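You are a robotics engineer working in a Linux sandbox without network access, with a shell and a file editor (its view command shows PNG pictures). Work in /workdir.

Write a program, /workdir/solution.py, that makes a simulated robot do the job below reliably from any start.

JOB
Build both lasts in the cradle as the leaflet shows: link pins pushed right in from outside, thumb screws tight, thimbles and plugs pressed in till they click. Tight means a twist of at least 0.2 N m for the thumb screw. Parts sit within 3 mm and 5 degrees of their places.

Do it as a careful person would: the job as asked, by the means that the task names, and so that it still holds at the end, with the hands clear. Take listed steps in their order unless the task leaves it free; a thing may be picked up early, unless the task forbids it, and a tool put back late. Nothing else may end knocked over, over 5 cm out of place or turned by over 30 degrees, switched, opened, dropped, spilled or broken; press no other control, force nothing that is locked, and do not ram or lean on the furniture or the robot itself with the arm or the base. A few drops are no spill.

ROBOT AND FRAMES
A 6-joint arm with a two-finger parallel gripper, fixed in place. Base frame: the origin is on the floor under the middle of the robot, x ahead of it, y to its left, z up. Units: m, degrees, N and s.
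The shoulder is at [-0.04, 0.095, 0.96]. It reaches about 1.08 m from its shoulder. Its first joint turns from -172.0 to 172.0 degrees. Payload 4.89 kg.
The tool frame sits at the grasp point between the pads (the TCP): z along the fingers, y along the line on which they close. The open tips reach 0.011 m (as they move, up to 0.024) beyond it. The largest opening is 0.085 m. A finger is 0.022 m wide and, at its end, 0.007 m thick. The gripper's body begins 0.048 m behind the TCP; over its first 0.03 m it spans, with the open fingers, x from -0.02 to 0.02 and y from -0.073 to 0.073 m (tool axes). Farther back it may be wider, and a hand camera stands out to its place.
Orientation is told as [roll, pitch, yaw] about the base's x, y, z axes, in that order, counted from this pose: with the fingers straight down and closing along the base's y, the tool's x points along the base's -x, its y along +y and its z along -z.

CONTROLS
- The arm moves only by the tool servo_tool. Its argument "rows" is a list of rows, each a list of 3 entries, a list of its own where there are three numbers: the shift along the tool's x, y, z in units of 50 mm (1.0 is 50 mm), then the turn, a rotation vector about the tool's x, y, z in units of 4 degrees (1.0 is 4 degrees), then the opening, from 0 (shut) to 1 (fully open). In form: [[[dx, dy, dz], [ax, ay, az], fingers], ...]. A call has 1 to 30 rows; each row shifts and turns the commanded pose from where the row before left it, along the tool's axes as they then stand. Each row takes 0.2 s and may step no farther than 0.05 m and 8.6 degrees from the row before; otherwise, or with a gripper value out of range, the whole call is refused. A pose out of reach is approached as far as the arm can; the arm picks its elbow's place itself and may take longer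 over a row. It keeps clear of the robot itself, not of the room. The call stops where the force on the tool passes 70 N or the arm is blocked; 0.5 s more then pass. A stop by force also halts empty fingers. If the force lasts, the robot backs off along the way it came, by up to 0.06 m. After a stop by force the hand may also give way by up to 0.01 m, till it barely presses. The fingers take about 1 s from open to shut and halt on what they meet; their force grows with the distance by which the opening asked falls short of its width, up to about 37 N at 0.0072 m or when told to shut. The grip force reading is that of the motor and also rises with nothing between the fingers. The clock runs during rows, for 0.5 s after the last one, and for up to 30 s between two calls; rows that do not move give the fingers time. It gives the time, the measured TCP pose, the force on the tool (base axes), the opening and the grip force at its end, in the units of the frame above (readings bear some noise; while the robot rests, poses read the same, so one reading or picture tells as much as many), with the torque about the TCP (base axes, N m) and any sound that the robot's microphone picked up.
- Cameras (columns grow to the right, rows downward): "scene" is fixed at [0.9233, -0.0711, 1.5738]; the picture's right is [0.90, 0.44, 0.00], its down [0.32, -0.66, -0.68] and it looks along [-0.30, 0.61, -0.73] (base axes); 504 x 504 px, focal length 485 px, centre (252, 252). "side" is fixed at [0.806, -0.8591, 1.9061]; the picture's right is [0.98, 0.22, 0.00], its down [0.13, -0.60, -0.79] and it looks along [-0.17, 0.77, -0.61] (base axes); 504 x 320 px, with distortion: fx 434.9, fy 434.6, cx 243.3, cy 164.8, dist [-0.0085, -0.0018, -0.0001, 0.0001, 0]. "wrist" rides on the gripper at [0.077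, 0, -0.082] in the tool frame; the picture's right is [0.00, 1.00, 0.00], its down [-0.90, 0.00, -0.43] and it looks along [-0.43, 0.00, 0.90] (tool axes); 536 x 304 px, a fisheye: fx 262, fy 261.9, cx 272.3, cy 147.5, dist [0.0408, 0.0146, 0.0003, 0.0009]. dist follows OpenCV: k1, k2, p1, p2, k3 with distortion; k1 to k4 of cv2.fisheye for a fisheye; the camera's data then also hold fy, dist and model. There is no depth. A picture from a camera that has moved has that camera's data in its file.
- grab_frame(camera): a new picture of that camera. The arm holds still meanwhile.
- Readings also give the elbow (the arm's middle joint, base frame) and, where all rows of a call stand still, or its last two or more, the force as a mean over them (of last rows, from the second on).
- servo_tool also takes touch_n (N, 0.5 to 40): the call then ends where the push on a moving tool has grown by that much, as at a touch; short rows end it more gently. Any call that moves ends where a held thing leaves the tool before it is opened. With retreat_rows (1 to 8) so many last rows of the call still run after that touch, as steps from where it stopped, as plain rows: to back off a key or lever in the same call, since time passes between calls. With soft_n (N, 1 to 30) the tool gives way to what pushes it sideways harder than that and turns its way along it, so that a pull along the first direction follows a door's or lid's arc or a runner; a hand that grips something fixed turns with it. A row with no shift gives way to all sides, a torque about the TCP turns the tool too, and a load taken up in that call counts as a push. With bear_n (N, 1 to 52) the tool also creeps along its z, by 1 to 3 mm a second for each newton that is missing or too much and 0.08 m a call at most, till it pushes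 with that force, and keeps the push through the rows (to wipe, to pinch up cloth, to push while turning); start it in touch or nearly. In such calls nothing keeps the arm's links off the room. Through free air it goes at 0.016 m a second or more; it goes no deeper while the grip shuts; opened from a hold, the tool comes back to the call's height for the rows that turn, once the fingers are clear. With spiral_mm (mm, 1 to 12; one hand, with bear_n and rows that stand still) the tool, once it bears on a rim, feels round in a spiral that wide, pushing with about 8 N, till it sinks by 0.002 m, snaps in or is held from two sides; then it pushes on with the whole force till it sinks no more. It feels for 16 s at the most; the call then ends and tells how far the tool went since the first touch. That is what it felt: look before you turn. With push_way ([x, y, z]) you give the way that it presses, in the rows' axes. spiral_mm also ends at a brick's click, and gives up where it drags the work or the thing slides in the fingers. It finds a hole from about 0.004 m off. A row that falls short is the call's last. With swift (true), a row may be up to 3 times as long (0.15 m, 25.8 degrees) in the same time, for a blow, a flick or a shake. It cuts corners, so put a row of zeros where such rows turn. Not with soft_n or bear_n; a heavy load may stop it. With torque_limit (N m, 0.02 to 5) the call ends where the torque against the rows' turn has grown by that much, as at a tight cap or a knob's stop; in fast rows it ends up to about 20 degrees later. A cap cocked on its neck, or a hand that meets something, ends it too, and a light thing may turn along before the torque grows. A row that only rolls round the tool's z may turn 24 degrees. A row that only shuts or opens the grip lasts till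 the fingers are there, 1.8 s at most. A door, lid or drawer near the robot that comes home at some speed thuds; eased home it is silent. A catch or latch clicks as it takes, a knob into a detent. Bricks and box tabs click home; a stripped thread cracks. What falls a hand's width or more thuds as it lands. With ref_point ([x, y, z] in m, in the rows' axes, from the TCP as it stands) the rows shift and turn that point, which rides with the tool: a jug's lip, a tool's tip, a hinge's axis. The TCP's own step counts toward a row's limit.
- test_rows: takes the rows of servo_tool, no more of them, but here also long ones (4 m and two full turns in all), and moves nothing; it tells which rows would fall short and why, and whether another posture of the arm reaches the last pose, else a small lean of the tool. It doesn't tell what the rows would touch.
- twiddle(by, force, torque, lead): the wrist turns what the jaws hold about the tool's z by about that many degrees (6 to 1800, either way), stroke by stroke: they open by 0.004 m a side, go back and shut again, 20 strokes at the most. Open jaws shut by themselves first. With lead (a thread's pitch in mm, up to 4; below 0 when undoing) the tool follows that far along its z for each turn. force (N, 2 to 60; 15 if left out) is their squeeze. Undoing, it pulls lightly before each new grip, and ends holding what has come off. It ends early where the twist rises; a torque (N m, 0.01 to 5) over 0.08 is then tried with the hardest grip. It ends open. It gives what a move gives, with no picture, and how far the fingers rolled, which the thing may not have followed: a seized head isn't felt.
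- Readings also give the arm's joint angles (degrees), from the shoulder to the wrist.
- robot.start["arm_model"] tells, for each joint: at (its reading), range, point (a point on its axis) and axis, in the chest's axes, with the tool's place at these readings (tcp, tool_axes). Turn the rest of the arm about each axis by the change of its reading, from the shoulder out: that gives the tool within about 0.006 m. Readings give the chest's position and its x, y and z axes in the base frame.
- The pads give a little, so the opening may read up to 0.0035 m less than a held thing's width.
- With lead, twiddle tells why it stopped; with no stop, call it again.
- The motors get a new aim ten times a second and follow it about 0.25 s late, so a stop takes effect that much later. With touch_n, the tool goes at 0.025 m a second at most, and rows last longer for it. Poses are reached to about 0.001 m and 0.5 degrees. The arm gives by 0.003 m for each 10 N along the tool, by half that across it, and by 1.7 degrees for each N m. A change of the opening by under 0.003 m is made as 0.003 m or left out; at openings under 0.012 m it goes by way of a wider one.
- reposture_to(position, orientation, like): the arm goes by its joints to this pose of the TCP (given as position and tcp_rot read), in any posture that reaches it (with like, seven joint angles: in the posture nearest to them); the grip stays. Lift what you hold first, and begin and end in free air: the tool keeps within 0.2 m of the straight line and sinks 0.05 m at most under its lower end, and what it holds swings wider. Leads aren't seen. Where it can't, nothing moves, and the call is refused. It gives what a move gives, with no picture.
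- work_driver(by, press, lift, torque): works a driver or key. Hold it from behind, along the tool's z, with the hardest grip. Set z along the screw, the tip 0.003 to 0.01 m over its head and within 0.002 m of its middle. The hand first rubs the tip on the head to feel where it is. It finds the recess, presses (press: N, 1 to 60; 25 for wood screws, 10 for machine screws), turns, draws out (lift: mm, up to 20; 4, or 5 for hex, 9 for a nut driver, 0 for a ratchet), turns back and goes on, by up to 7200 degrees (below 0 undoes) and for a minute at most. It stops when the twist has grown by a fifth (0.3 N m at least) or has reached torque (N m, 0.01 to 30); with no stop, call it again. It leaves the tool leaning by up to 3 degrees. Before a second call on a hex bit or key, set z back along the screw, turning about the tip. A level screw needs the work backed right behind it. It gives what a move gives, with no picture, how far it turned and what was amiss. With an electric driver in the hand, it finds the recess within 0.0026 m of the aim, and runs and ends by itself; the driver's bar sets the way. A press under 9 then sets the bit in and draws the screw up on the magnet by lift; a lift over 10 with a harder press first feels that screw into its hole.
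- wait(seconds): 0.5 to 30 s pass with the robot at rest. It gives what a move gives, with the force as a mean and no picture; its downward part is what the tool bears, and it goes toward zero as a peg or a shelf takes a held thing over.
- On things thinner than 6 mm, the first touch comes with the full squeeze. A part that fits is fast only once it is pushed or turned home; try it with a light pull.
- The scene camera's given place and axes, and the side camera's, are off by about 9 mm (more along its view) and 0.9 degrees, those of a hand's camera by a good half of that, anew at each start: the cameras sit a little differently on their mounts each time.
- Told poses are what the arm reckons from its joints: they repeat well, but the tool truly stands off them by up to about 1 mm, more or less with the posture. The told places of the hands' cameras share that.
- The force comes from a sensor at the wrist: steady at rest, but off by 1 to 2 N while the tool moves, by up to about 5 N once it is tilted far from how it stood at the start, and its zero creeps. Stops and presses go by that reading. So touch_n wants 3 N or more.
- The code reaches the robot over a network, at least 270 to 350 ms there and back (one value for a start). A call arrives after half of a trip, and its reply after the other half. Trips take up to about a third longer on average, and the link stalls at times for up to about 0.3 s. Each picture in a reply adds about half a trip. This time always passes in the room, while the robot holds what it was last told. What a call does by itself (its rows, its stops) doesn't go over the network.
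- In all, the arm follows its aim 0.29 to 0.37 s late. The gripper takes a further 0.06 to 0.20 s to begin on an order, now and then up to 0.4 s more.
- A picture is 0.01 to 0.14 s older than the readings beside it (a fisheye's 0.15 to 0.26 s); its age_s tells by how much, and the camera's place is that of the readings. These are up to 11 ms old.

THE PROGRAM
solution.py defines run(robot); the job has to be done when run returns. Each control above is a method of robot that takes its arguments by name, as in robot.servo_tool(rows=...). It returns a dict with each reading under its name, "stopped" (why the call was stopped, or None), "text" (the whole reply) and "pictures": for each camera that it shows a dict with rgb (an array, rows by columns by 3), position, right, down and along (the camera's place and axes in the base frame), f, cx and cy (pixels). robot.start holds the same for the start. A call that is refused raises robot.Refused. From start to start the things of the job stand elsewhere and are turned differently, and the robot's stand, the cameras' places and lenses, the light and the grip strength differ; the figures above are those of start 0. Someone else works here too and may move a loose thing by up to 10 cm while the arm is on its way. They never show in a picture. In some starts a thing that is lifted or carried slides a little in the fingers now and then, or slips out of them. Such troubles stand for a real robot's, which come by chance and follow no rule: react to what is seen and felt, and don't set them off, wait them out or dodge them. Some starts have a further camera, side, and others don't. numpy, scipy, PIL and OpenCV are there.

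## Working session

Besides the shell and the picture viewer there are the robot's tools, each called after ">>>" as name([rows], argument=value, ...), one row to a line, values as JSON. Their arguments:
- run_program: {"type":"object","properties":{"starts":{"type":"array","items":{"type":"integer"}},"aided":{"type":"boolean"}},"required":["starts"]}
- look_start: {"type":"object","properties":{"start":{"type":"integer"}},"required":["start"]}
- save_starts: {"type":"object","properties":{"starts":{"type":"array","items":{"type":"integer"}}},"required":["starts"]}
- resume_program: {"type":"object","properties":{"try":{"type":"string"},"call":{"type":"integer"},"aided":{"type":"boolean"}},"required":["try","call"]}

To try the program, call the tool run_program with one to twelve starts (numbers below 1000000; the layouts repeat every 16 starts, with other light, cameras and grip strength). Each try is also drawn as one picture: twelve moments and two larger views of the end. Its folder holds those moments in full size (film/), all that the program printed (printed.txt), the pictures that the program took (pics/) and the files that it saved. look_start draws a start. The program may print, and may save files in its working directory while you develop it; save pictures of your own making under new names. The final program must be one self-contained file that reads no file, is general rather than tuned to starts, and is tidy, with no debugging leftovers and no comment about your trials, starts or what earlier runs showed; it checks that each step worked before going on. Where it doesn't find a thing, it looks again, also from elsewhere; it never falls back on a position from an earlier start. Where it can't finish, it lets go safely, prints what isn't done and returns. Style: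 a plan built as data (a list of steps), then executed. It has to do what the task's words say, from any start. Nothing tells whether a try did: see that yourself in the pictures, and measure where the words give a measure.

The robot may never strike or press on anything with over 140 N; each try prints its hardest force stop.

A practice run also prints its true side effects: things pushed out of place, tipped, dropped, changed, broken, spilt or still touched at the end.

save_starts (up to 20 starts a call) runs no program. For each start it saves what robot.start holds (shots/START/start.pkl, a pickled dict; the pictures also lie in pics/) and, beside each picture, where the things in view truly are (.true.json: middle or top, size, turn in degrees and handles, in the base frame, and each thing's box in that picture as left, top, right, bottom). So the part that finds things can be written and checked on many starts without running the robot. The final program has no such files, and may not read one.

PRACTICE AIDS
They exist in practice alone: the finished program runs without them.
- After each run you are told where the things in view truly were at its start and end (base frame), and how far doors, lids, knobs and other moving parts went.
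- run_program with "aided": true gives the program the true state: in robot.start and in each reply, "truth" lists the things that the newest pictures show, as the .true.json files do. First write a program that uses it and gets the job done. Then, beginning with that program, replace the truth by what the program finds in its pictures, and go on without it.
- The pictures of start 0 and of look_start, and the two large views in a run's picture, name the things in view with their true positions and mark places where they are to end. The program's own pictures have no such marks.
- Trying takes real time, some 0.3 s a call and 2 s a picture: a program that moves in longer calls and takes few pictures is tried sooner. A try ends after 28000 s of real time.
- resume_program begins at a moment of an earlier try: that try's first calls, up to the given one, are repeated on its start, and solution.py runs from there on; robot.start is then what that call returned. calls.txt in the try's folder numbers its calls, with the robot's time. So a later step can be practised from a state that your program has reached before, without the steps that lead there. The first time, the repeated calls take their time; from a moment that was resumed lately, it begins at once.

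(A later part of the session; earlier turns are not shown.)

```bash
cd /workdir; ls; ls src dev runs; wc -l src/*.py dev/*.py; cat build.sh lg.sh; cat src/a_geometry.py src/b_shapes.py
```

```text
__pycache__
build.sh
dev
lg.sh
pics
runs
shots
solution.py
src
start0
dev:
_all.py
arm0.py
arm1.py
cal0.py
cal6.py
calb0.py
calb6.py
carve.pkl
carve.py
cradles.pkl
ex1.py
ex2.py
ex3.py
ex4.py
ex5.py
ex6.py
ex7.py
fit0.py
fitshape.py
geo.py
he0.npy
he6.npy
lab.py
lib.py
rect.py
sh.py
shape0.py
shape_cone.pkl
shape_fore.pkl
shape_heel.pkl
spy.py
survey0.pkl
survey6.pkl
t1.py
t10.py
t11.py
t12.py
t13.py
t14.py
t14b.py
t15.py
t16.py
t17.py
t2.py
t3.py
t4.py
t5.py
t6.py
t7.py
t8.py
t9.py
tr.py
view.py

runs:
002_start0
003_start0
004_start0
005_start6
006_start6
007_start6
008_start0
008_start1
008_start2
008_start3
008_start4
008_start5
008_start6
008_start7
009_start1
009_start4
010_start1
010_start4
011_start1

src:
a_geometry.py
b_shapes.py
c_vision.py
d_hand.py
e_bench.py
    83 src/a_geometry.py
   212 src/b_shapes.py
   284 src/c_vision.py
    98 src/d_hand.py
   156 src/e_bench.py
   833 dev/_all.py
    22 dev/arm0.py
    33 dev/arm1.py
    38 dev/cal0.py
    38 dev/cal6.py
    38 dev/calb0.py
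    38 dev/calb6.py
    27 dev/carve.py
    22 dev/ex1.py
    30 dev/ex2.py
    26 dev/ex3.py
    19 dev/ex4.py
    24 dev/ex5.py
    28 dev/ex6.py
    18 dev/ex7.py
    27 dev/fit0.py
    85 dev/fitshape.py
    45 dev/geo.py
    99 dev/lab.py
    25 dev/lib.py
    25 dev/rect.py
    10 dev/sh.py
    48 dev/shape0.py
    31 dev/spy.py
    13 dev/t1.py
    24 dev/t10.py
    14 dev/t11.py
    15 dev/t12.py
    22 dev/t13.py
    21 dev/t14.py
    23 dev/t14b.py
    22 dev/t15.py
     9 dev/t16.py
     7 dev/t17.py
     5 dev/t2.py
    26 dev/t3.py
    11 dev/t4.py
    19 dev/t5.py
     3 dev/t6.py
    20 dev/t7.py
    12 dev/t8.py
    19 dev/t9.py
     7 dev/tr.py
    15 dev/view.py
  2769 total
#!/bin/bash
# build.sh [dev files...]
cd /workdir
cat src/[a-z]_*.py > solution.py
for f in "$@"; do cat dev/$f >> solution.py; done
python -m py_compile solution.py && wc -l solution.py
#!/bin/bash
# lg.sh run_dir from_pattern : compact log
sed -n "/$2/,\$p" /workdir/runs/$1/log.txt | grep -v "\] picture" | sed 's/mean force: \[[^]]*\]//; s/ servo / /; s/the force on the tool changed by as much as was asked; the commanded pose now lies where it stopped/TOUCH/; s/, /,/g; s/  */ /g' | cut -c1-${3:-230}
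"""Builds a pair of shoe lasts in their cradle, in the order of the leaflet.

The things are found by fitting their known shapes to the hand camera's pictures.
Lengths are in metres, angles in degrees; the tables of shapes are in millimetres.
"""
import copy
import math
from dataclasses import dataclass, field

import cv2
import numpy as np
from scipy.spatial.transform import Rotation

MM = 1e-3
BENCH_Z = 0.74
X, Y, Z = np.eye(3)
FINGERS_DOWN = np.diag([-1.0, 1.0, -1.0, 1.0])


class Trouble(Exception):
    """A step did not work."""


# ---------------------------------------------------------------- frames

def frame(p=(0, 0, 0), yaw=0.0, pitch=0.0, roll=0.0):
    T = np.eye(4)
    T[:3, :3] = Rotation.from_euler("xyz", [roll, pitch, yaw], degrees=True).as_matrix()
    T[:3, 3] = p
    return T


def mm(x=0.0, y=0.0, z=0.0, **turns):
    return frame((x * MM, y * MM, z * MM), **turns)


def nudge(v):
    """The frame of a shift in mm and a rotation vector in degrees."""
    T = np.eye(4)
    T[:3, :3] = cv2.Rodrigues(np.radians(np.asarray(v[3:6], float)))[0]
    T[:3, 3] = np.asarray(v[:3]) * MM
    return T


def offset(A, B):
    """Where B stands in A: the shift in mm and the rotation vector in degrees."""
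    D = inv(A) @ B
    return np.r_[D[:3, 3] / MM, Rotation.from_matrix(D[:3, :3]).as_rotvec(degrees=True)]


def inv(T):
    U = np.eye(4)
    U[:3, :3] = T[:3, :3].T
    U[:3, 3] = -T[:3, :3].T @ T[:3, 3]
    return U


def apply(T, points):
    return np.asarray(points, float) @ T[:3, :3].T + T[:3, 3]


def shifted(T, by):
    U = T.copy()
    U[:3, 3] += by
    return U


def heading(T):
    return math.degrees(math.atan2(T[1, 0], T[0, 0]))


def unit(v):
    return v / (np.linalg.norm(v, axis=-1, keepdims=True) + 1e-12)


def wrap(angle):
    return (angle + 180.0) % 360.0 - 180.0


def norm(v):
    return float(np.linalg.norm(v))


# ---------------------------------------------------------------- shapes

# A last's frame lies on the sole, in the joint between heel part and forepart, x towards the toe.
# Each row is a cross-section: x, its middle's y, its height, and its half widths at LEVELS of that height.
LEVELS = np.array([0, 0.12, 0.3, 0.5, 0.7, 0.88, 1.0])
RIGHT_FOREPART = [
    (0, 0, 50, 21.5, 24.4, 25.1, 25.0, 24.0, 22.5, 21.1),
    (12, 0, 50, 23.3, 25.9, 26.5, 26.2, 25.0, 23.6, 22.3),
    (28, 0, 50, 26.8, 29.2, 30.0, 29.4, 27.7, 26.3, 24.2),
    (45, 0.4, 50, 31.9, 34.8, 35.5, 34.6, 32.6, 29.2, 26.3),
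    (57, 0.7, 50, 36.0, 39.1, 39.4, 38.0, 34.5, 30.3, 27.0),
    (66, 1.0, 50, 37.6, 40.4, 40.6, 38.9, 35.0, 29.1, 24.2),
    (66.2, 1.0, 56.9, 37.6, 40.6, 40.5, 38.0, 32.3, 24.1, 13.3),
    (80, 1.7, 50.8, 37.4, 40.0, 39.8, 37.7, 31.6, 22.1, 12.2),
    (95, 2.5, 45.4, 36.4, 38.6, 38.4, 36.3, 30.3, 20.3, 11.9),
    (110, 3.5, 40.9, 31.6, 34.3, 34.6, 33.0, 28.0, 19.5, 11.9),
    (124, 4.6, 34.8, 24.8, 28.1, 28.6, 28.0, 25.0, 19.7, 13.3),
    (136, 5.6, 32.3, 14.8, 18.8, 21.3, 21.1, 18.8, 14.2, 6.8),
    (144, 6.4, 26.5, 5.1, 8.0, 12.4, 13.6, 12.7, 9.9, 4.2),
    (148.8, 7.0, 20.4, 0.3, 0.6, 3.1, 4.8, 4.2, 3.7, 2.0)]
HEEL_PART = [
    (-93.5, 0, 63.8, 0.5, 5.2, 7.6, 7.5, 6.2, 4.8, 1.0),
    (-92, 0, 73.2, 1.4, 10.7, 11.1, 9.5, 7.7, 6.6, 5.2),
    (-86, 0, 90, 16.6, 18.6, 18.4, 16.2, 12.9, 10.4, 9.1),
    (-78, 0, 95, 20.0, 23.5, 23.3, 20.6, 16.2, 12.6, 10.9),
    (-68, 0, 95, 23.4, 26.7, 26.4, 23.7, 18.5, 15.1, 12.9),
    (-55, 0, 95, 24.0, 27.7, 27.5, 24.5, 19.5, 15.4, 13.4),
    (-40, 0, 95, 24.3, 28.2, 27.8, 25.0, 19.6, 15.4, 13.4),
    (-39.8, 0, 50, 24.3, 27.0, 28.4, 28.0, 26.8, 25.7, 23.9),
    (-26, 0, 50, 23.6, 26.2, 27.6, 26.9, 26.1, 24.8, 23.6),
    (-12, 0, 50, 22.4, 24.7, 26.0, 26.0, 24.8, 23.3, 22.3),
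    (0, 0, 50, 21.5, 23.7, 25.3, 25.1, 24.0, 22.4, 21.2)]
CONE_BLOCK = [
    (0, 0, 45, 23.8, 22.7, 20.4, 18.3, 16.3, 14.5, 13.3),
    (15, 0, 45, 23.2, 21.7, 19.7, 18.0, 16.0, 14.9, 12.9),
    (30, 0, 44.2, 21.7, 20.5, 19.0, 17.5, 16.3, 14.3, 12.5),
    (42, 0, 43.2, 21.2, 20.5, 19.6, 18.2, 16.2, 13.8, 12.2),
    (54, 0, 38.3, 22.5, 22.0, 20.8, 18.3, 16.0, 13.9, 12.2),
    (66, 0, 31.0, 23.9, 23.3, 21.1, 19.0, 16.8, 14.3, 11.1),
    (76, 0, 25.4, 25.0, 24.0, 22.3, 20.2, 17.5, 13.8, 9.6),
    (76.2, 0, 16.5, 25.1, 24.2, 23.0, 21.8, 20.6, 18.4, 17.0),
    (88, 0, 15.7, 26.6, 26.0, 24.3, 21.8, 19.4, 17.3, 14.7),
    (97, 0, 11.8, 26.5, 25.5, 23.5, 21.5, 18.1, 14.6, 12.3),
    (105.5, 0, 7.3, 23.8, 23.3, 20.9, 18.4, 15.8, 12.5, 10.1)]

# A colour is a weighting of white-balanced red, green and blue, and the least share of the
# brightest of the three that it has on the thing.
GREEN = (-0.8, 1.0, -0.2), 0.17
WOOD = (1.0, -0.2, -0.8), 0.17
YELLOW = (0.0, 1.0, -1.35), 0.25
BRASS = (0.0, 0.5, -1.0), 0.1
STEEL = (-0.62, 0.0, 1.0), 0.2
DARK = (-0.5, -0.3, -0.2), None
HOLE = (0.0, -1.0, 0.0), None


class Shape:
    """A closed mesh through rings of corners, with the rims of its dark holes and slots."""

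    def __init__(self, rings, colour, marks=()):
        rings = np.asarray(rings, float) * MM
        count, m = rings.shape[:2]
        self.colour, self.corners = colour, rings.reshape(-1, 3)
        faces = []
        for i in range(count - 1):
            for k in range(m):
                a, b = i * m + k, i * m + (k + 1) % m
                c, d = b + m, a + m
                faces += [(a, b, c), (a, c, d)] if k < m // 2 else [(a, b, d), (b, c, d)]
        last = (count - 1) * m
        for k in range(1, m - 1):
            faces += [(0, k + 1, k), (last, last + k, last + k + 1)]
        self.faces = np.array(faces)
        sides = {}
        for f, face in enumerate(faces):
            for k in range(3):
                sides.setdefault(tuple(sorted((face[k], face[k - 1]))), []).extend((f, face[k - 2]))
        self.edges = np.array([ends + tuple(beside) for ends, beside in sides.items()])
        self.base = self.corners[self.faces[:, 0]]
        self.side1, self.side2 = (self.corners[self.faces[:, k]] - self.base for k in (1, 2))
        self.normals = np.cross(self.side1, self.side2)
        self.marks = [np.vstack(column) for column in zip(*marks)]
        self.middle = (self.corners.min(0) + self.corners.max(0)) / 2
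        self.skin = self._skin()

    def _skin(self, gap=5 * MM):
        """Points all over the surface."""
        points = []
        for a, u, v in zip(self.base, self.side1, self.side2):
            n = math.ceil(max(norm(u), norm(v)) / gap)
            i, j = np.nonzero(np.add.outer(np.arange(n + 1), np.arange(n + 1)) <= n)
            points.append(a + np.outer(i, u) / n + np.outer(j, v) / n)
        points = np.vstack(points)
        return points[np.unique(np.round(points / (0.8 * gap)), axis=0, return_index=True)[1]]

    def hit(self, eye, rays):
        """The multiple of each ray at which it first meets the shape."""
        s = eye - self.base
        det = -(rays @ self.normals.T)
        det[np.abs(det) < 1e-15] = 1e-15
        u, v = rays @ np.cross(self.side2, s).T / det, rays @ np.cross(s, self.side1).T / det
        t = (s * self.normals).sum(1) / det
        return np.where((u >= 0) & (v >= 0) & (u + v <= 1) & (t > 0), t, np.inf).min(1)

    def outline(self, eye):
        """Points of the outline seen from eye, with the way along it and the way out of it."""
        if self.colour is None:
            return np.zeros((3, 0, 3))
        front = ((eye - self.base) * self.normals).sum(1) > 0
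        edges = self.edges[front[self.edges[:, 2]] != front[self.edges[:, 4]]]
        along = self.corners[edges[:, 1]] - self.corners[edges[:, 0]]
        lengths = np.linalg.norm(along, axis=1)
        counts = np.floor(lengths / (0.015 * norm(eye - self.middle)) + 0.7).astype(int)
        share = np.concatenate([np.zeros(0)] + [(np.arange(n) + 0.5) / n for n in counts if n])
        edges, along = np.repeat(edges, counts, 0), np.repeat(along, counts, 0)
        points = self.corners[edges[:, 0]] + share[:, None] * along
        out = unit(np.cross(along, points - eye))
        out *= -np.sign(((self.corners[edges[:, 3]] - points) * out).sum(1))[:, None]
        free = np.isinf(self.hit(eye, points + 0.4 * MM * out - eye))
        return points[free], unit(along[free]), out[free]

    def rims(self, eye):
        """Like outline, for the rims of the holes and slots that face eye."""
        if not self.marks:
            return np.zeros((3, 0, 3))
        points, along, out, facing = self.marks
        seen = ((unit(eye - points) * facing).sum(1) > 0.45) & (self.hit(eye, points - eye) > 0.96)
        return points[seen], along[seen], out[seen]


def loft(sections, mirror=1):
    rings = []
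    for x, middle, height, *half in sections:
        y = mirror * middle + np.r_[half, -np.array(half[::-1])]
        rings.append(np.c_[np.full(len(y), x), y, height * np.r_[LEVELS, LEVELS[::-1]]])
    return rings


def turned(profile, sides=20):
    """Rings about z for a list of (z, radius)."""
    a = np.arange(sides) * 2 * np.pi / sides
    return [np.c_[r * np.cos(a), r * np.sin(a), np.full(sides, z)] for z, r in profile]


def slab(length, width, low, high, corner, bevel=0.1):
    rings = []
    for z, less in ((low, 0), (high - bevel, 0), (high, bevel)):
        a, b = length / 2 - less, width / 2 - less
        half = [(a, corner - b), (a, b - corner), (a - corner, b), (corner - a, b)]
        rings.append([(x, y, z) for x, y in half + [(-x, -y) for x, y in half]])
    return rings


def hole(middle, radius, facing=Z):
    a = np.linspace(0, 2 * np.pi, max(12, int(4 * radius)), endpoint=False)
    out = np.outer(np.cos(a), X) + np.outer(np.sin(a), np.cross(facing, X))
    return (np.array(middle) + radius * out) * MM, np.cross(facing, out), out, np.tile(facing, (len(a), 1))


def slot(end):
    """The rims of the link plate's slot, from the joint to its end."""
    way = np.sign(end)
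    points = [(x, y, 50) for y in (3.5, -3.5) for x in np.linspace(4 * way, end - 3 * way, 8)]
    points += [(end, y, 50) for y in (-1, 0, 1)]
    out = np.array([Y] * 8 + [-Y] * 8 + [way * X] * 3)
    return np.array(points) * MM, np.cross(Z, out), out, np.tile(Z, (len(out), 1))


def pad(side):
    """The end of a finger, with the rims of its black face."""
    points = [(x, 0, 0) for x in np.linspace(-9, 9, 10)] + [(-11, 0, z) for z in np.linspace(-24, -2, 12)]
    out = np.array([Z] * 10 + [-X] * 12)
    rims = np.array(points) * MM, np.cross(Y, out), out, np.tile(unit(X - Z), (len(out), 1))
    return Shape([[(x, side * y, z) for x, y in ((11, 0), (11, 7), (-11, 7), (-11, 0))] for z in (-38, 0)], None, [rims])


LEFT, RIGHT = 1, -1
PIN_X, PIN_Z, SCREW_X, PLUG_X, PLUG_Y, THIMBLE_X = 17.5, 35.0, 45.7, 104.6, -3.1, -60.8
CONE_X, CONE_HOLE_X, SHELF_Z, CRADLE_Z = -39.5, 85.2, 50.0, 8.0


def forepart(side):
    return Shape(loft(RIGHT_FOREPART, -side), GREEN, [
        slot(29.3), hole((SCREW_X, 0, 50), 4.0), hole((PLUG_X, PLUG_Y * side, 39), 4.1),
        hole((PIN_X, 25.8, PIN_Z), 3.4, Y), hole((PIN_X, -25.8, PIN_Z), 3.4, -Y)])


SHAPES = {
    "cradle": Shape(slab(290, 250, -CRADLE_Z, 0, 2, 1.3), DARK),
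    "tray": Shape(slab(150, 150, 0, 22, 2), WOOD),
    "left forepart": forepart(LEFT),
    "right forepart": forepart(RIGHT),
    "heel part": Shape(loft(HEEL_PART), GREEN, [
        slot(-29.3), hole((THIMBLE_X, 0, 95), 7.2),
        hole((-PIN_X, 24.4, PIN_Z), 3.4, Y), hole((-PIN_X, -24.4, PIN_Z), 3.4, -Y)]),
    "cone block": Shape(loft(CONE_BLOCK), GREEN, [hole((CONE_HOLE_X, 0, 15.9), 4.4)]),
    # The frame of a piece of hardware lies in the middle of its top, or of its head's end.
    "link plate": Shape(slab(58, 6, -44, 0, 0.2), STEEL),
    "link pin": Shape(turned([(-61, 2.2), (-60, 2.75), (-14.1, 2.75), (-14, 6.5), (-13, 7), (-1, 7), (0, 6.3)]), STEEL),
    "thumb screw": Shape(turned([(-57, 3.5), (-43.1, 3.5), (-43, 4), (-14.1, 4), (-14, 13), (0, 13)]), BRASS),
    "thimble": Shape(turned([(-36, 7), (-4.1, 7), (-4, 10.5), (0, 10.5)]), DARK),
    "plug": Shape(turned([(-22, 4), (-8.1, 4), (-8, 8), (0, 8)]), YELLOW),
}

OPEN_PADS = [(pad(side), mm(0, 42.6 * side, 11)) for side in (1, -1)]

# What each tray holds, and where.
IN_TRAY = [("link plate", mm(-30, -49, 54)), ("link pin", mm(-67.3, 1.5, 33.8, pitch=-90)),
           ("link pin", mm(-67.3, 47.6, 33.8, pitch=-90)), ("thumb screw", mm(45, 45, 62.3)),
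           ("thimble", mm(45, -2, 42)), ("plug", mm(45, -47, 34))]
```

```bash
cd /workdir; cat src/c_vision.py
```

```text
# ---------------------------------------------------------------- pictures

class View:
    """A picture with its camera. mount is the camera's true frame in its told one."""

    def __init__(self, picture, white=(1, 1, 1), mount=np.eye(4), tool=None):
        axes = np.array([picture["right"], picture["down"], picture["along"]], float).T
        self.told = frame(picture["position"])
        self.told[:3, :3] = Rotation.from_matrix(axes).as_matrix()
        self.T, self.tool = self.told @ mount, tool
        self.focal = np.array([picture["f"], picture.get("fy", picture["f"])])
        self.centre = np.array([picture["cx"], picture["cy"]])
        self.fisheye = picture.get("model") == "fisheye"
        self.dist = np.r_[picture.get("dist", []), np.zeros(5)]
        self.rgb = (picture["rgb"] / np.asarray(white, float)).astype(np.float32)
        self.hidden = np.zeros(self.rgb.shape[:2], np.uint8)

    def pixels(self, Q):
        """Where points given in the camera's frame show."""
        r = np.hypot(Q[..., 0], Q[..., 1]) + 1e-12
        angle, k = np.arctan2(r, Q[..., 2]), self.dist
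        t = angle if self.fisheye else np.tan(np.minimum(angle, 1.2))
        s = t * t
        bent = t * (1 + s * (k[0] + s * (k[1] + (s * (k[2] + s * k[3]) if self.fisheye else 0))))
        return Q[..., :2] * (bent / r)[..., None] * self.focal + self.centre

    def project(self, points):
        return self.pixels(apply(inv(self.T), points))

    def shows(self, uv, margin=4):
        size = np.array(self.hidden.shape[::-1])
        at = np.clip(np.round(uv), 0, size - 1).astype(int)
        return ((uv >= margin) & (uv < size - margin)).all(-1) & (self.hidden[at[..., 1], at[..., 0]] == 0)

    def sample(self, uv):
        flat = np.atleast_3d(uv.T).T.astype(np.float32)
        found = cv2.remap(self.rgb, flat, None, cv2.INTER_CUBIC, borderMode=cv2.BORDER_REPLICATE)
        return found.reshape(uv.shape[:-1] + (3,))

    def hide(self, points):
        """Leaves out what the convex hull of these points covers."""
        hull = cv2.convexHull(np.round(self.project(points)).astype(np.int32))
        cv2.fillConvexPoly(self.hidden, hull, 1)

    def unmasked(self):
        twin = copy.copy(self)
        twin.hidden = np.zeros_like(self.hidden)
        return twin


def has_colour(rgb, colour):
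    weights, least = colour
    return rgb @ np.float32(weights) > least * (rgb.max(-1) + 10)


SLOPE = np.float32([[1, 2, 2, 1.5, 0, -1.5, -2, -2, -1]])


@dataclass
class Edges:
    """Points of a shape and the edges found for them in one view."""
    points: np.ndarray
    found: np.ndarray
    across: np.ndarray
    sought: int


def find_edges(view, seen, curve, colour, reach):
    """Looks across a curve of a shape, up to reach pixels, for where its colour ends."""
    points, along, out = curve
    uv, ahead, aside = (view.pixels(apply(seen, points + 0.1 * MM * way)) for way in (0, along, out))
    along = unit(ahead - uv)
    across = along[:, ::-1] * (1, -1)
    across *= np.sign(((aside - uv) * across).sum(1))[:, None]
    shown = view.shows(uv) & view.shows(uv + 3 * across) & view.shows(uv - 3 * across)
    points, uv, along, across = points[shown], uv[shown], along[shown], across[shown]
    if not len(points):
        return Edges(points, uv, across, 0)
    steps = np.arange(-reach - 3, reach + 3.1, 0.5)
    line = uv[:, None] + steps[:, None] * across[:, None]
    rgb = sum(view.sample(line + k * along[:, None]) for k in (-1, 0, 1)) / 3
    value = rgb @ np.float32(colour[0])
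    drop = cv2.filter2D(value, -1, SLOPE)
    inner, outer = value[:, :-12], value[:, 12:]
    if colour[1] is None:
        fits = inner > 0.65 * outer
    else:
        fits = has_colour(rgb[:, :-12], colour) & (outer < 0.4 * inner)
    merit = np.where(fits, drop[:, 6:-6], 0) * np.exp(-0.5 * (steps[6:-6] / reach) ** 2)
    rows, i = np.arange(len(uv)), merit.argmax(1) + 6
    good = merit[rows, i - 6] > 0
    for _ in range(3):
        i = np.clip(i + (drop[rows, i + 1] > drop[rows, i]) - (drop[rows, i - 1] > drop[rows, i]), 2, len(steps) - 3)
    a, b, c = drop[rows, i - 1], drop[rows, i], drop[rows, i + 1]
    good &= (b >= a) & (b >= c)
    at = steps[i] + 0.25 * (a - c) / np.minimum(a - 2 * b + c, -1e-6)
    return Edges(points[good], (uv + at[:, None] * across)[good], across[good], len(uv))


@dataclass
class Fit:
    values: np.ndarray
    support: float
    error: float
    count: int
    doubt: np.ndarray
    T: np.ndarray = None
    share: float = 0.0


def fit(sights, spread, reach):
    """Finds the values at which shapes lie best on the edges in the pictures.

    sights(values) lists (view, shape, the shape's frame in the camera's); the values are
    expected within spread of zero, and the edges within reach pixels.
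    """
    spread = np.asarray(spread, float)
    values, free = np.zeros(len(spread)), np.flatnonzero(spread)
    reaches = [reach]
    while reaches[-1] > 2:
        reaches.append(max(2, int(reaches[-1] * 0.65)))
    for reach in reaches + [2]:
        edges = []
        for k, (view, shape, seen) in enumerate(sights(values)):
            eye = inv(seen)[:3, 3]
            edges.append((k, 0.1, find_edges(view, seen, shape.outline(eye), shape.colour, reach)))
            edges.append((k, 0.28, find_edges(view, seen, shape.rims(eye), HOLE, min(reach, 4))))

        def misses(v):
            now = sights(v)
            return np.concatenate([((now[k][0].pixels(apply(now[k][2], e.points)) - e.found) * e.across).sum(1) - shrink
                                   for k, shrink, e in edges])

        miss = misses(values)
        slopes = np.stack([(misses(values + 0.01 * step) - miss) / 0.01 for step in np.eye(len(values))[free]], 1)
        change, prior = np.zeros(len(free)), np.diag(spread[free] ** -2.0)
        for _ in range(6):
            weights = 0.5 / (1 + ((miss + slopes @ change) / (0.25 * reach)) ** 2)
            normal = (slopes.T * weights) @ slopes + prior
            change = -np.linalg.solve(normal, (slopes.T * weights) @ miss + prior @ values[free])
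        values[free] += change
    miss = np.abs(miss + slopes @ change)
    doubt = np.zeros(len(spread))
    doubt[free] = np.sqrt(np.diag(np.linalg.inv(normal)))
    sought = sum(e.sought for _, _, e in edges)
    return Fit(values, (miss < 1.2).sum() / max(sought, 1), float(np.minimum(miss, 1.5).mean()) if len(miss) else 9.0,
               int((miss < 1.2).sum()), doubt)


ON_BENCH = (30, 30, 0, 0, 0, 20)


def locate(shape, T, views, spread=ON_BENCH, reach=10):
    """Refines the frame T of a shape; spread tells how far it may shift and turn about the shape's middle."""
    about, back = T @ frame(shape.middle), frame(-shape.middle)
    cameras = [inv(view.T) for view in views]

    def sights(v):
        now = about @ nudge(v) @ back
        return [(view, shape, camera @ now) for view, camera in zip(views, cameras)]

    result = fit(sights, spread, reach)
    result.T = about @ nudge(result.values) @ back
    return result


class Chart:
    """A grid over the bench, seen from above."""
    CELL = 0.005

    def __init__(self, T, half_x, half_y):
        self.T = T
        self.xs, self.ys = np.arange(-half_x, half_x, self.CELL), np.arange(-half_y, half_y, self.CELL)

    def look(self, view, z):
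        """The colours that a view shows at height z, and where it shows any."""
        gx, gy = np.meshgrid(self.xs, self.ys)
        uv = view.project(apply(self.T, np.dstack([gx, gy, np.full(gx.shape, z)])))
        return view.sample(uv), view.shows(uv, 1)

    def stencil(self, outline, yaw, size):
        mask = np.zeros((size, size), np.uint8)
        corners = apply(frame(yaw=yaw), outline)[:, :2] / self.CELL + size // 2
        cv2.fillConvexPoly(mask, cv2.convexHull(np.round(corners * 16).astype(np.int32)), 1, shift=4)
        return mask

    def search(self, layers, yaws, count, apart, rim_weight):
        """The best places for outlines on maps, as (score, frame); layers lists (map, outline)."""
        size = 2 * int(max(np.abs(outline).max() for _, outline in layers) * 1.45 / self.CELL) + 9
        scores = []
        for yaw in yaws:
            total, area = 0, 0
            for chart, outline in layers:
                inside = self.stencil(outline, yaw, size)
                rim = cv2.dilate(inside, np.ones((7, 7))) - cv2.dilate(inside, np.ones((3, 3)))
                total += cv2.filter2D(np.float32(chart), -1, np.float32(inside - rim * rim_weight * inside.sum() / rim.sum()),
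                                      borderType=cv2.BORDER_CONSTANT)
                area += inside.sum()
            scores.append(total / area)
        scores, found = np.array(scores), []
        for _ in range(count):
            k, j, i = np.unravel_index(scores.argmax(), scores.shape)
            found.append((scores[k, j, i], self.T @ frame((self.xs[i], self.ys[j], 0), yaws[k])))
            near = np.hypot(*np.meshgrid(self.xs - self.xs[i], self.ys - self.ys[j])) < apart
            scores[np.abs(wrap(yaws - yaws[k])) < 50] -= 9 * near
        return found


def cradle_candidates(view):
    """Places within reach where a view shows a dark plate of the cradle's size on a light bench."""
    chart = Chart(frame((0, 0, BENCH_Z + CRADLE_Z * MM)), 1.15, 1.15)
    rgb, shown = chart.look(view, 0)
    grey, level = rgb.mean(-1), np.percentile(view.rgb.mean(-1), 75)
    plain = rgb.max(-1) - rgb.min(-1) < 0.16 * level
    dark = plain & (grey < 0.58 * level) & (grey > 0.15 * level)
    light = grey > 0.72 * level
    radius = np.hypot(*np.meshgrid(chart.xs, chart.ys))
    marks = shown * (radius > 0.3) * (radius < 1.12) * (1.0 * dark - 1.0 * light)
    found = chart.search([(marks, SHAPES["cradle"].corners)], np.arange(-90.0, 90, 5), 3, 0.15, 1.0)
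    toes_away = [(score, T if T[:3, 0] @ T[:3, 3] > 0 else T @ frame(yaw=180)) for score, T in found]
    return [(score, T) for score, T in toes_away if score > 0.7]


def bench_white(view, cradle):
    """The tint of the bench in a strip round the cradle."""
    chart = Chart(cradle, 0.19, 0.17)
    rgb, shown = chart.look(view, -CRADLE_Z * MM)
    gx, gy = np.meshgrid(chart.xs, chart.ys)
    rgb = rgb[shown & ((abs(gx) > 0.165) | (abs(gy) > 0.145))]
    tint = np.median(rgb[rgb.min(1) > np.median(rgb.min(1))], 0)
    return tint / tint.mean()


def calibrate(views, cradle):
    """Fits the hand camera's mount and the cradle's frame together to views of the cradle and the open fingers."""
    tool = np.mean([inv(view.told) @ view.tool for view in views], 0)
    bare = [view.unmasked() for view in views]

    def sights(v):
        back, plate = inv(nudge(v[:6])), cradle @ nudge(v[6:])
        return ([(view, SHAPES["cradle"], back @ inv(view.told) @ plate) for view in views]
                + [(view, shape, back @ tool @ T) for view in bare for shape, T in OPEN_PADS])

    result = fit(sights, (8, 8, 10, 1.5, 1.5, 1.5, 20, 20, 1.5, 0.3, 0.3, 5), 16)
    result.T = cradle @ nudge(result.values[6:] * (1, 1, 1, 0, 0, 1))
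    return result


def coloured_share(shape, T, views):
    """How much of a shape at T the views show in its colour."""
    points = apply(T, shape.middle + 0.85 * (shape.skin[::5] - shape.middle))
    hits = []
    for view in views:
        uv = view.project(points)
        hits += list(has_colour(view.sample(uv), shape.colour)[view.shows(uv)])
    return np.mean(hits) if hits else 0.0


def overlap(shape, T, other, U):
    """The share of a shape's surface that lies over another's ground plan."""
    plan = cv2.convexHull(np.float32(apply(U, other.corners)[:, :2] / MM))
    points = apply(T, shape.skin[::9])[:, :2] / MM
    return np.mean([cv2.pointPolygonTest(plan, tuple(p), False) > 0 for p in points])


def search(kind, views, chart, count):
    """The likeliest places of a shape that stands on the bench, as fits, the best first."""
    shape = SHAPES[kind]
    top, layers = shape.corners[:, 2].max(), []
    for z in top * np.array([0.9] if kind == "tray" else [0.15, 0.45, 0.75]):
        looks = [chart.look(view, z) for view in views]
        seen = sum(shown for _, shown in looks)
        coloured = sum(shown & has_colour(rgb, shape.colour) for rgb, shown in looks)
        layers.append(((coloured / (seen + 0.1)) ** 3, shape.skin[shape.skin[:, 2] > z] - shape.middle * (1, 1, 0)))
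    yaws = np.arange(0.0, 90 if kind == "tray" else 360, 7.5)
    fits = []
    for score, T in chart.search(layers, yaws, count, 0.04, 0.4):
        if score > 0.15:
            result = locate(shape, T @ frame(-shape.middle * (1, 1, 0)), views, reach=7)
            result.share = coloured_share(shape, result.T, views)
            fits.append(result)
    return sorted(fits, key=lambda f: -f.support * f.share)
```

```bash
cd /workdir; cat src/d_hand.py src/e_bench.py
```

```text
# ---------------------------------------------------------------- the hand

FULL_OPENING = 0.085
CAMERA_AT, CAMERA_WAY = np.array([0.077, 0, -0.0812]), unit(np.array([-0.43, 0, 0.90]))


def posture(T):
    """For a frame of the tool: the span from shoulder to wrist, and the last joint's angle."""
    wrist = T[:3, 3] - 0.242 * T[:3, 2] - (0.06, 0, 0.96)
    swing = math.atan2(wrist[1], wrist[0]) - math.asin(min(1, 0.1333 / np.hypot(*wrist[:2])))
    sideways = np.array([-math.sin(swing), math.cos(swing), 0])
    link = unit(np.cross(T[:3, 2], sideways))
    return norm(wrist - 0.1333 * sideways - 0.0997 * link), math.degrees(math.atan2(link @ T[:3, 1], -link @ T[:3, 0]))


def in_reach(T):
    span, roll = posture(T)
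    return 0.25 < span < 0.808 and abs(roll) < 171


def between(A, B, step, turn=8.0):
    """Frames from A to B along a straight line, turning the way that the last joint allows."""
    roll_a, roll_b = posture(A)[1], posture(B)[1]
    A, B = A @ frame(yaw=-roll_a), B @ frame(yaw=-roll_b)
    whole = offset(A, B)
    count = max(1, math.ceil(norm(whole[:3]) * MM / step), math.ceil(norm(whole[3:] + Z * (roll_b - roll_a)) / turn))
    return [A @ nudge(whole * s) @ frame(yaw=roll_a + s * (roll_b - roll_a)) for s in np.arange(1, count + 1) / count]


def tip_reach(opening):
    """How far the finger tips stand beyond the tool's frame."""
    return np.interp(opening / MM, (0, 20, 40, 55, 70, 81, 85), (24.2, 24.3, 23, 20.3, 16.8, 13, 11)) * MM


def box(x, y, z):
    """The corners of a box, from its three ranges in mm."""
    return np.array([(a, b, c) for a in x for b in y for c in z]) * MM


def finger_boxes(opening, margin=0.0):
    """The ranges in mm that the pads and their links take up in the tool's frame."""
    half, tip = opening / 2 / MM, tip_reach(opening) / MM
    one = [((-11, 11), (half, half + 8), (tip - 38, tip)),
           ((-14, 14), (half + 2, half + 22), (tip - 50, tip - 30)),
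           ((-19, 19), (half - 3, half + 31), (-70, tip - 44))]
    both = one + [(x, (-y[1], -y[0]), z) for x, y, z in one]
    return [[(low - margin, high + margin) for low, high in ranges] for ranges in both]


class Hand:
    """Moves the tool between frames and keeps the latest readings."""

    def __init__(self, robot):
        self.robot = robot
        self.note(robot.start)
        self.aim, self.asked = self.pose, min(self.opening, FULL_OPENING)
        self.white, self.mount = np.ones(3), np.eye(4)

    def note(self, reply):
        roll, pitch, yaw = reply["tcp_rot"]
        self.pose = frame(reply["position"], yaw, pitch, roll) @ FINGERS_DOWN
        self.force, self.opening = np.array(reply["force"]), reply["opening"]
        self.stopped, self.text = reply["stopped"], reply["text"]

    def go(self, *goals, opening=None, step=0.045, rest=2, **feel):
        """Moves through the goals; feel holds the options of servo_tool. Tells whether it went all the way."""
        if opening is not None:
            self.asked = opening
        path = [self.aim]
        for goal in goals:
            path += between(path[-1], goal, step)
        path += [path[-1]] * rest
        steps = [offset(a, b) for a, b in zip(path, path[1:])]
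        rows = [[(v[:3] / 50).tolist(), (v[3:] / 4).tolist(), self.asked / FULL_OPENING] for v in steps]
        for first in range(0, len(rows), 30):
            self.note(self.robot.servo_tool(rows=rows[first:first + 30], **feel))
            if self.stopped:
                break
        miss = offset(self.pose, path[-1])
        arrived = not self.stopped and norm(miss[:3]) < 3 and norm(miss[3:]) < 2
        if not arrived or "bear_n" in feel:
            self.aim = self.pose
        else:
            # The motors' aim persists between calls, and the tool rests within half a millimetre of it.
            self.aim = self.pose @ nudge(np.clip(miss, -0.35, 0.35))
            self.aim[:3, 3] = np.clip(path[-1][:3, 3], self.pose[:3, 3] - 0.55 * MM, self.pose[:3, 3] + 0.55 * MM)
        return arrived

    def grip(self, opening):
        self.go(opening=opening, rest=1)

    def look(self):
        """A picture of the hand camera, with the fingers left out."""
        picture = self.robot.grab_frame(camera="wrist")["pictures"]["wrist"]
        view = View({**picture, "position": apply(self.pose, CAMERA_AT)}, self.white, self.mount, self.pose)
        for ranges in finger_boxes(self.opening, 1.5):
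            view.hide(apply(self.pose, box(*ranges)))
        return view
# ---------------------------------------------------------------- the bench

WOODEN_PARTS = {"left forepart": 1, "right forepart": 1, "heel part": 2, "cone block": 2}
CLEAR_HEIGHT = 0.13       # over the bench: everything on it but the leaflet is lower
CLEAR_OF_LEAFLET = 0.07   # in the cradle's x: journeys keep to the robot's side of this
BODY = [((-42, 42), (-45, 45), (-200, -64)), ((-20, 20), (-30, 30), (-70, -48)), ((40, 106), (-22, 22), (-130, -72))]


@dataclass(eq=False)
class Thing:
    kind: str
    T: np.ndarray
    tray: "Thing" = None
    in_tray: np.ndarray = None
    built: bool = False

    @property
    def shape(self):
        return SHAPES[self.kind]

    @property
    def middle(self):
        return apply(self.T, self.shape.middle)


def pulled_in(T):
    """T, drawn towards the robot as far as the arm needs."""
    while posture(T)[0] > 0.803:
        T = shifted(T, -0.005 * unit(T[:3, 3] * (1, 1, 0)))
    return T


def vantage(target, distance, yaw, pitch=10):
    """A frame of the tool in reach from which the camera looks at target."""
    for lean in np.arange(pitch, -31, -5):
        T = frame(yaw=yaw, pitch=lean) @ FINGERS_DOWN
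        T[:3, 3] = target - T[:3, :3] @ (CAMERA_AT + distance * CAMERA_WAY)
        if in_reach(T):
            break
    return pulled_in(T)


class Bench:
    """Knows where the things are, and takes the hand about among them."""

    def __init__(self, hand):
        self.hand, self.things, self.cradle = hand, [], None
        self.held, self.in_hand = None, None

    @property
    def top(self):
        return self.cradle @ mm(z=-CRADLE_Z)

    def loose(self, kind):
        return [thing for thing in self.things if thing.kind == kind and not thing.built]

    def raised(self, T):
        """T, lifted till the fingers and their load pass over the things on the bench."""
        points = box((-11, 11), (-50, 50), (24,))
        if self.held:
            points = np.vstack([points, apply(self.in_hand, self.held.shape.corners)])
        return pulled_in(shifted(T, Z * max(0, BENCH_Z + CLEAR_HEIGHT - apply(T, points)[:, 2].min())))

    def travel(self, goal, opening=None):
        """Goes up, across clear of the leaflet, and down to goal."""
        start, end = self.raised(self.hand.aim), self.raised(goal)
        way = [start, end, goal]
        if self.cradle is not None and norm(end[:2, 3] - start[:2, 3]) > 0.05:
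            way[1:1] = [shifted(T, -self.cradle[:3, 0] * max(0, apply(inv(self.cradle), T[:3, 3])[0] - CLEAR_OF_LEAFLET))
                        for T in (start, end)]
        if not self.hand.go(*way, opening=opening):
            raise Trouble(f"the arm did not get to where it was sent ({self.hand.stopped})")

    def look_from(self, T):
        self.travel(T)
        return self.hand.look()

    def clear(self, T, opening, but=(), margin=2.5):
        """Whether the gripper at T touches neither the bench nor a thing."""
        points = apply(inv(T), np.vstack([apply(thing.T, thing.shape.skin) for thing in self.things if thing not in but])) / MM
        for ranges in finger_boxes(opening) + BODY:
            low, high = np.array(ranges).T
            if ((points > low - margin) & (points < high + margin)).all(1).any():
                return False
            if apply(T, box(*ranges))[:, 2].min() < self.top[2, 3] + MM:
                return False
        return True

    # ---- finding things

    def find_cradle(self):
        """Finds the cradle and, by it, how the hand camera sits on its mount."""
        hand, fixed = self.hand, self.hand.robot.start["pictures"]
        guesses = [T for name in ("scene", "side") if name in fixed for _, T in cradle_candidates(View(fixed[name]))]
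        guesses += [frame(yaw=swing) @ frame((0.7, 0, BENCH_Z)) for swing in (45, 15, 75, -15, -45, -75)]
        for guess in guesses:
            first = self.look_from(vantage(guess[:3, 3], 0.40, heading(guess), 15))
            found = [T for score, T in cradle_candidates(first) if score > 1.3]
            if not found:
                continue
            hand.white = hand.white * bench_white(first, found[0])
            views = [self.look_from(vantage(found[0][:3, 3], distance, heading(found[0]) + turn, pitch))
                     for turn, pitch, distance in ((0, -20, 0.3), (-45, 0, 0.26), (-90, 10, 0.26),
                                                   (45, 0, 0.26), (90, 10, 0.26), (115, 0, 0.26))]
            result = calibrate(views, found[0])
            if result.support > 0.75:
                hand.mount, self.cradle = nudge(result.values[:6]), result.T
                self.things.append(Thing("cradle", self.cradle, built=True))
                return
        raise Trouble("the cradle was not found")

    def overview(self, turn=25):
        return [self.look_from(vantage(apply(self.cradle, (x, y, 0)), 0.38, heading(self.cradle) + yaw))
                for x, y, yaw in ((0, 0.3, turn), (0, 0.3, -turn), (-0.06, 0, 0), (0, -0.3, turn), (0, -0.3, -turn))]

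    def find_parts(self, views):
        """Finds the wooden parts that are not built in yet. Tells whether all were seen."""
        kept = [thing for thing in self.things if thing.built or thing.kind not in WOODEN_PARTS]
        chart, found = Chart(self.top, 0.38, 0.6), []
        wanted = {kind: count - sum(thing.kind == kind for thing in kept) for kind, count in WOODEN_PARTS.items()}
        fits = [(result, kind) for kind in wanted if wanted[kind]
                for result in search(kind, views, chart, 12) if result.support > 0.5 and result.share > 0.9]
        for result, kind in sorted(fits, key=lambda pair: -pair[0].support):
            others = [thing for thing in found + kept if thing.kind in WOODEN_PARTS]
            if wanted[kind] and all(overlap(SHAPES[kind], result.T, thing.shape, thing.T) < 0.25 for thing in others):
                found.append(Thing(kind, result.T))
                wanted[kind] -= 1
        self.things = kept + found
        return not any(wanted.values())

    def find_trays(self, views):
        """Finds both trays, each turned so that its plug and its screw are where they show."""
        def yellowness(T):
            spots = np.array([apply(T @ U, (0, 0, 0)) for kind, U in IN_TRAY if kind in ("plug", "thumb screw")])
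            return np.mean([has_colour(view.sample(uv), YELLOW)[k] for view in views for uv in [view.project(spots)]
                            for k in np.flatnonzero(view.shows(uv))] or [0])

        trays = []
        for result in search("tray", views, Chart(self.top, 0.38, 0.6), 6):
            T = max((result.T @ frame(yaw=turn) for turn in (0, 90, 180, 270)), key=yellowness)
            if result.support > 0.5 and yellowness(T) > 0.6 and all(norm(T[:3, 3] - t.T[:3, 3]) > 0.1 for t in trays):
                trays.append(Thing("tray", T))
        if len(trays) >= 2:
            for tray in trays[:2]:
                self.things += [tray] + [Thing(kind, tray.T @ U, tray, U) for kind, U in IN_TRAY]
        return len(trays) >= 2

    def survey(self):
        """Finds what is loose on the bench, looking from other sides while something is missing."""
        for turn in (25, 55, 80):
            views = self.overview(turn)
            if self.find_parts(views) & (bool(self.loose("tray")) or self.find_trays(views)):
                return
        raise Trouble("not all parts were found")
```

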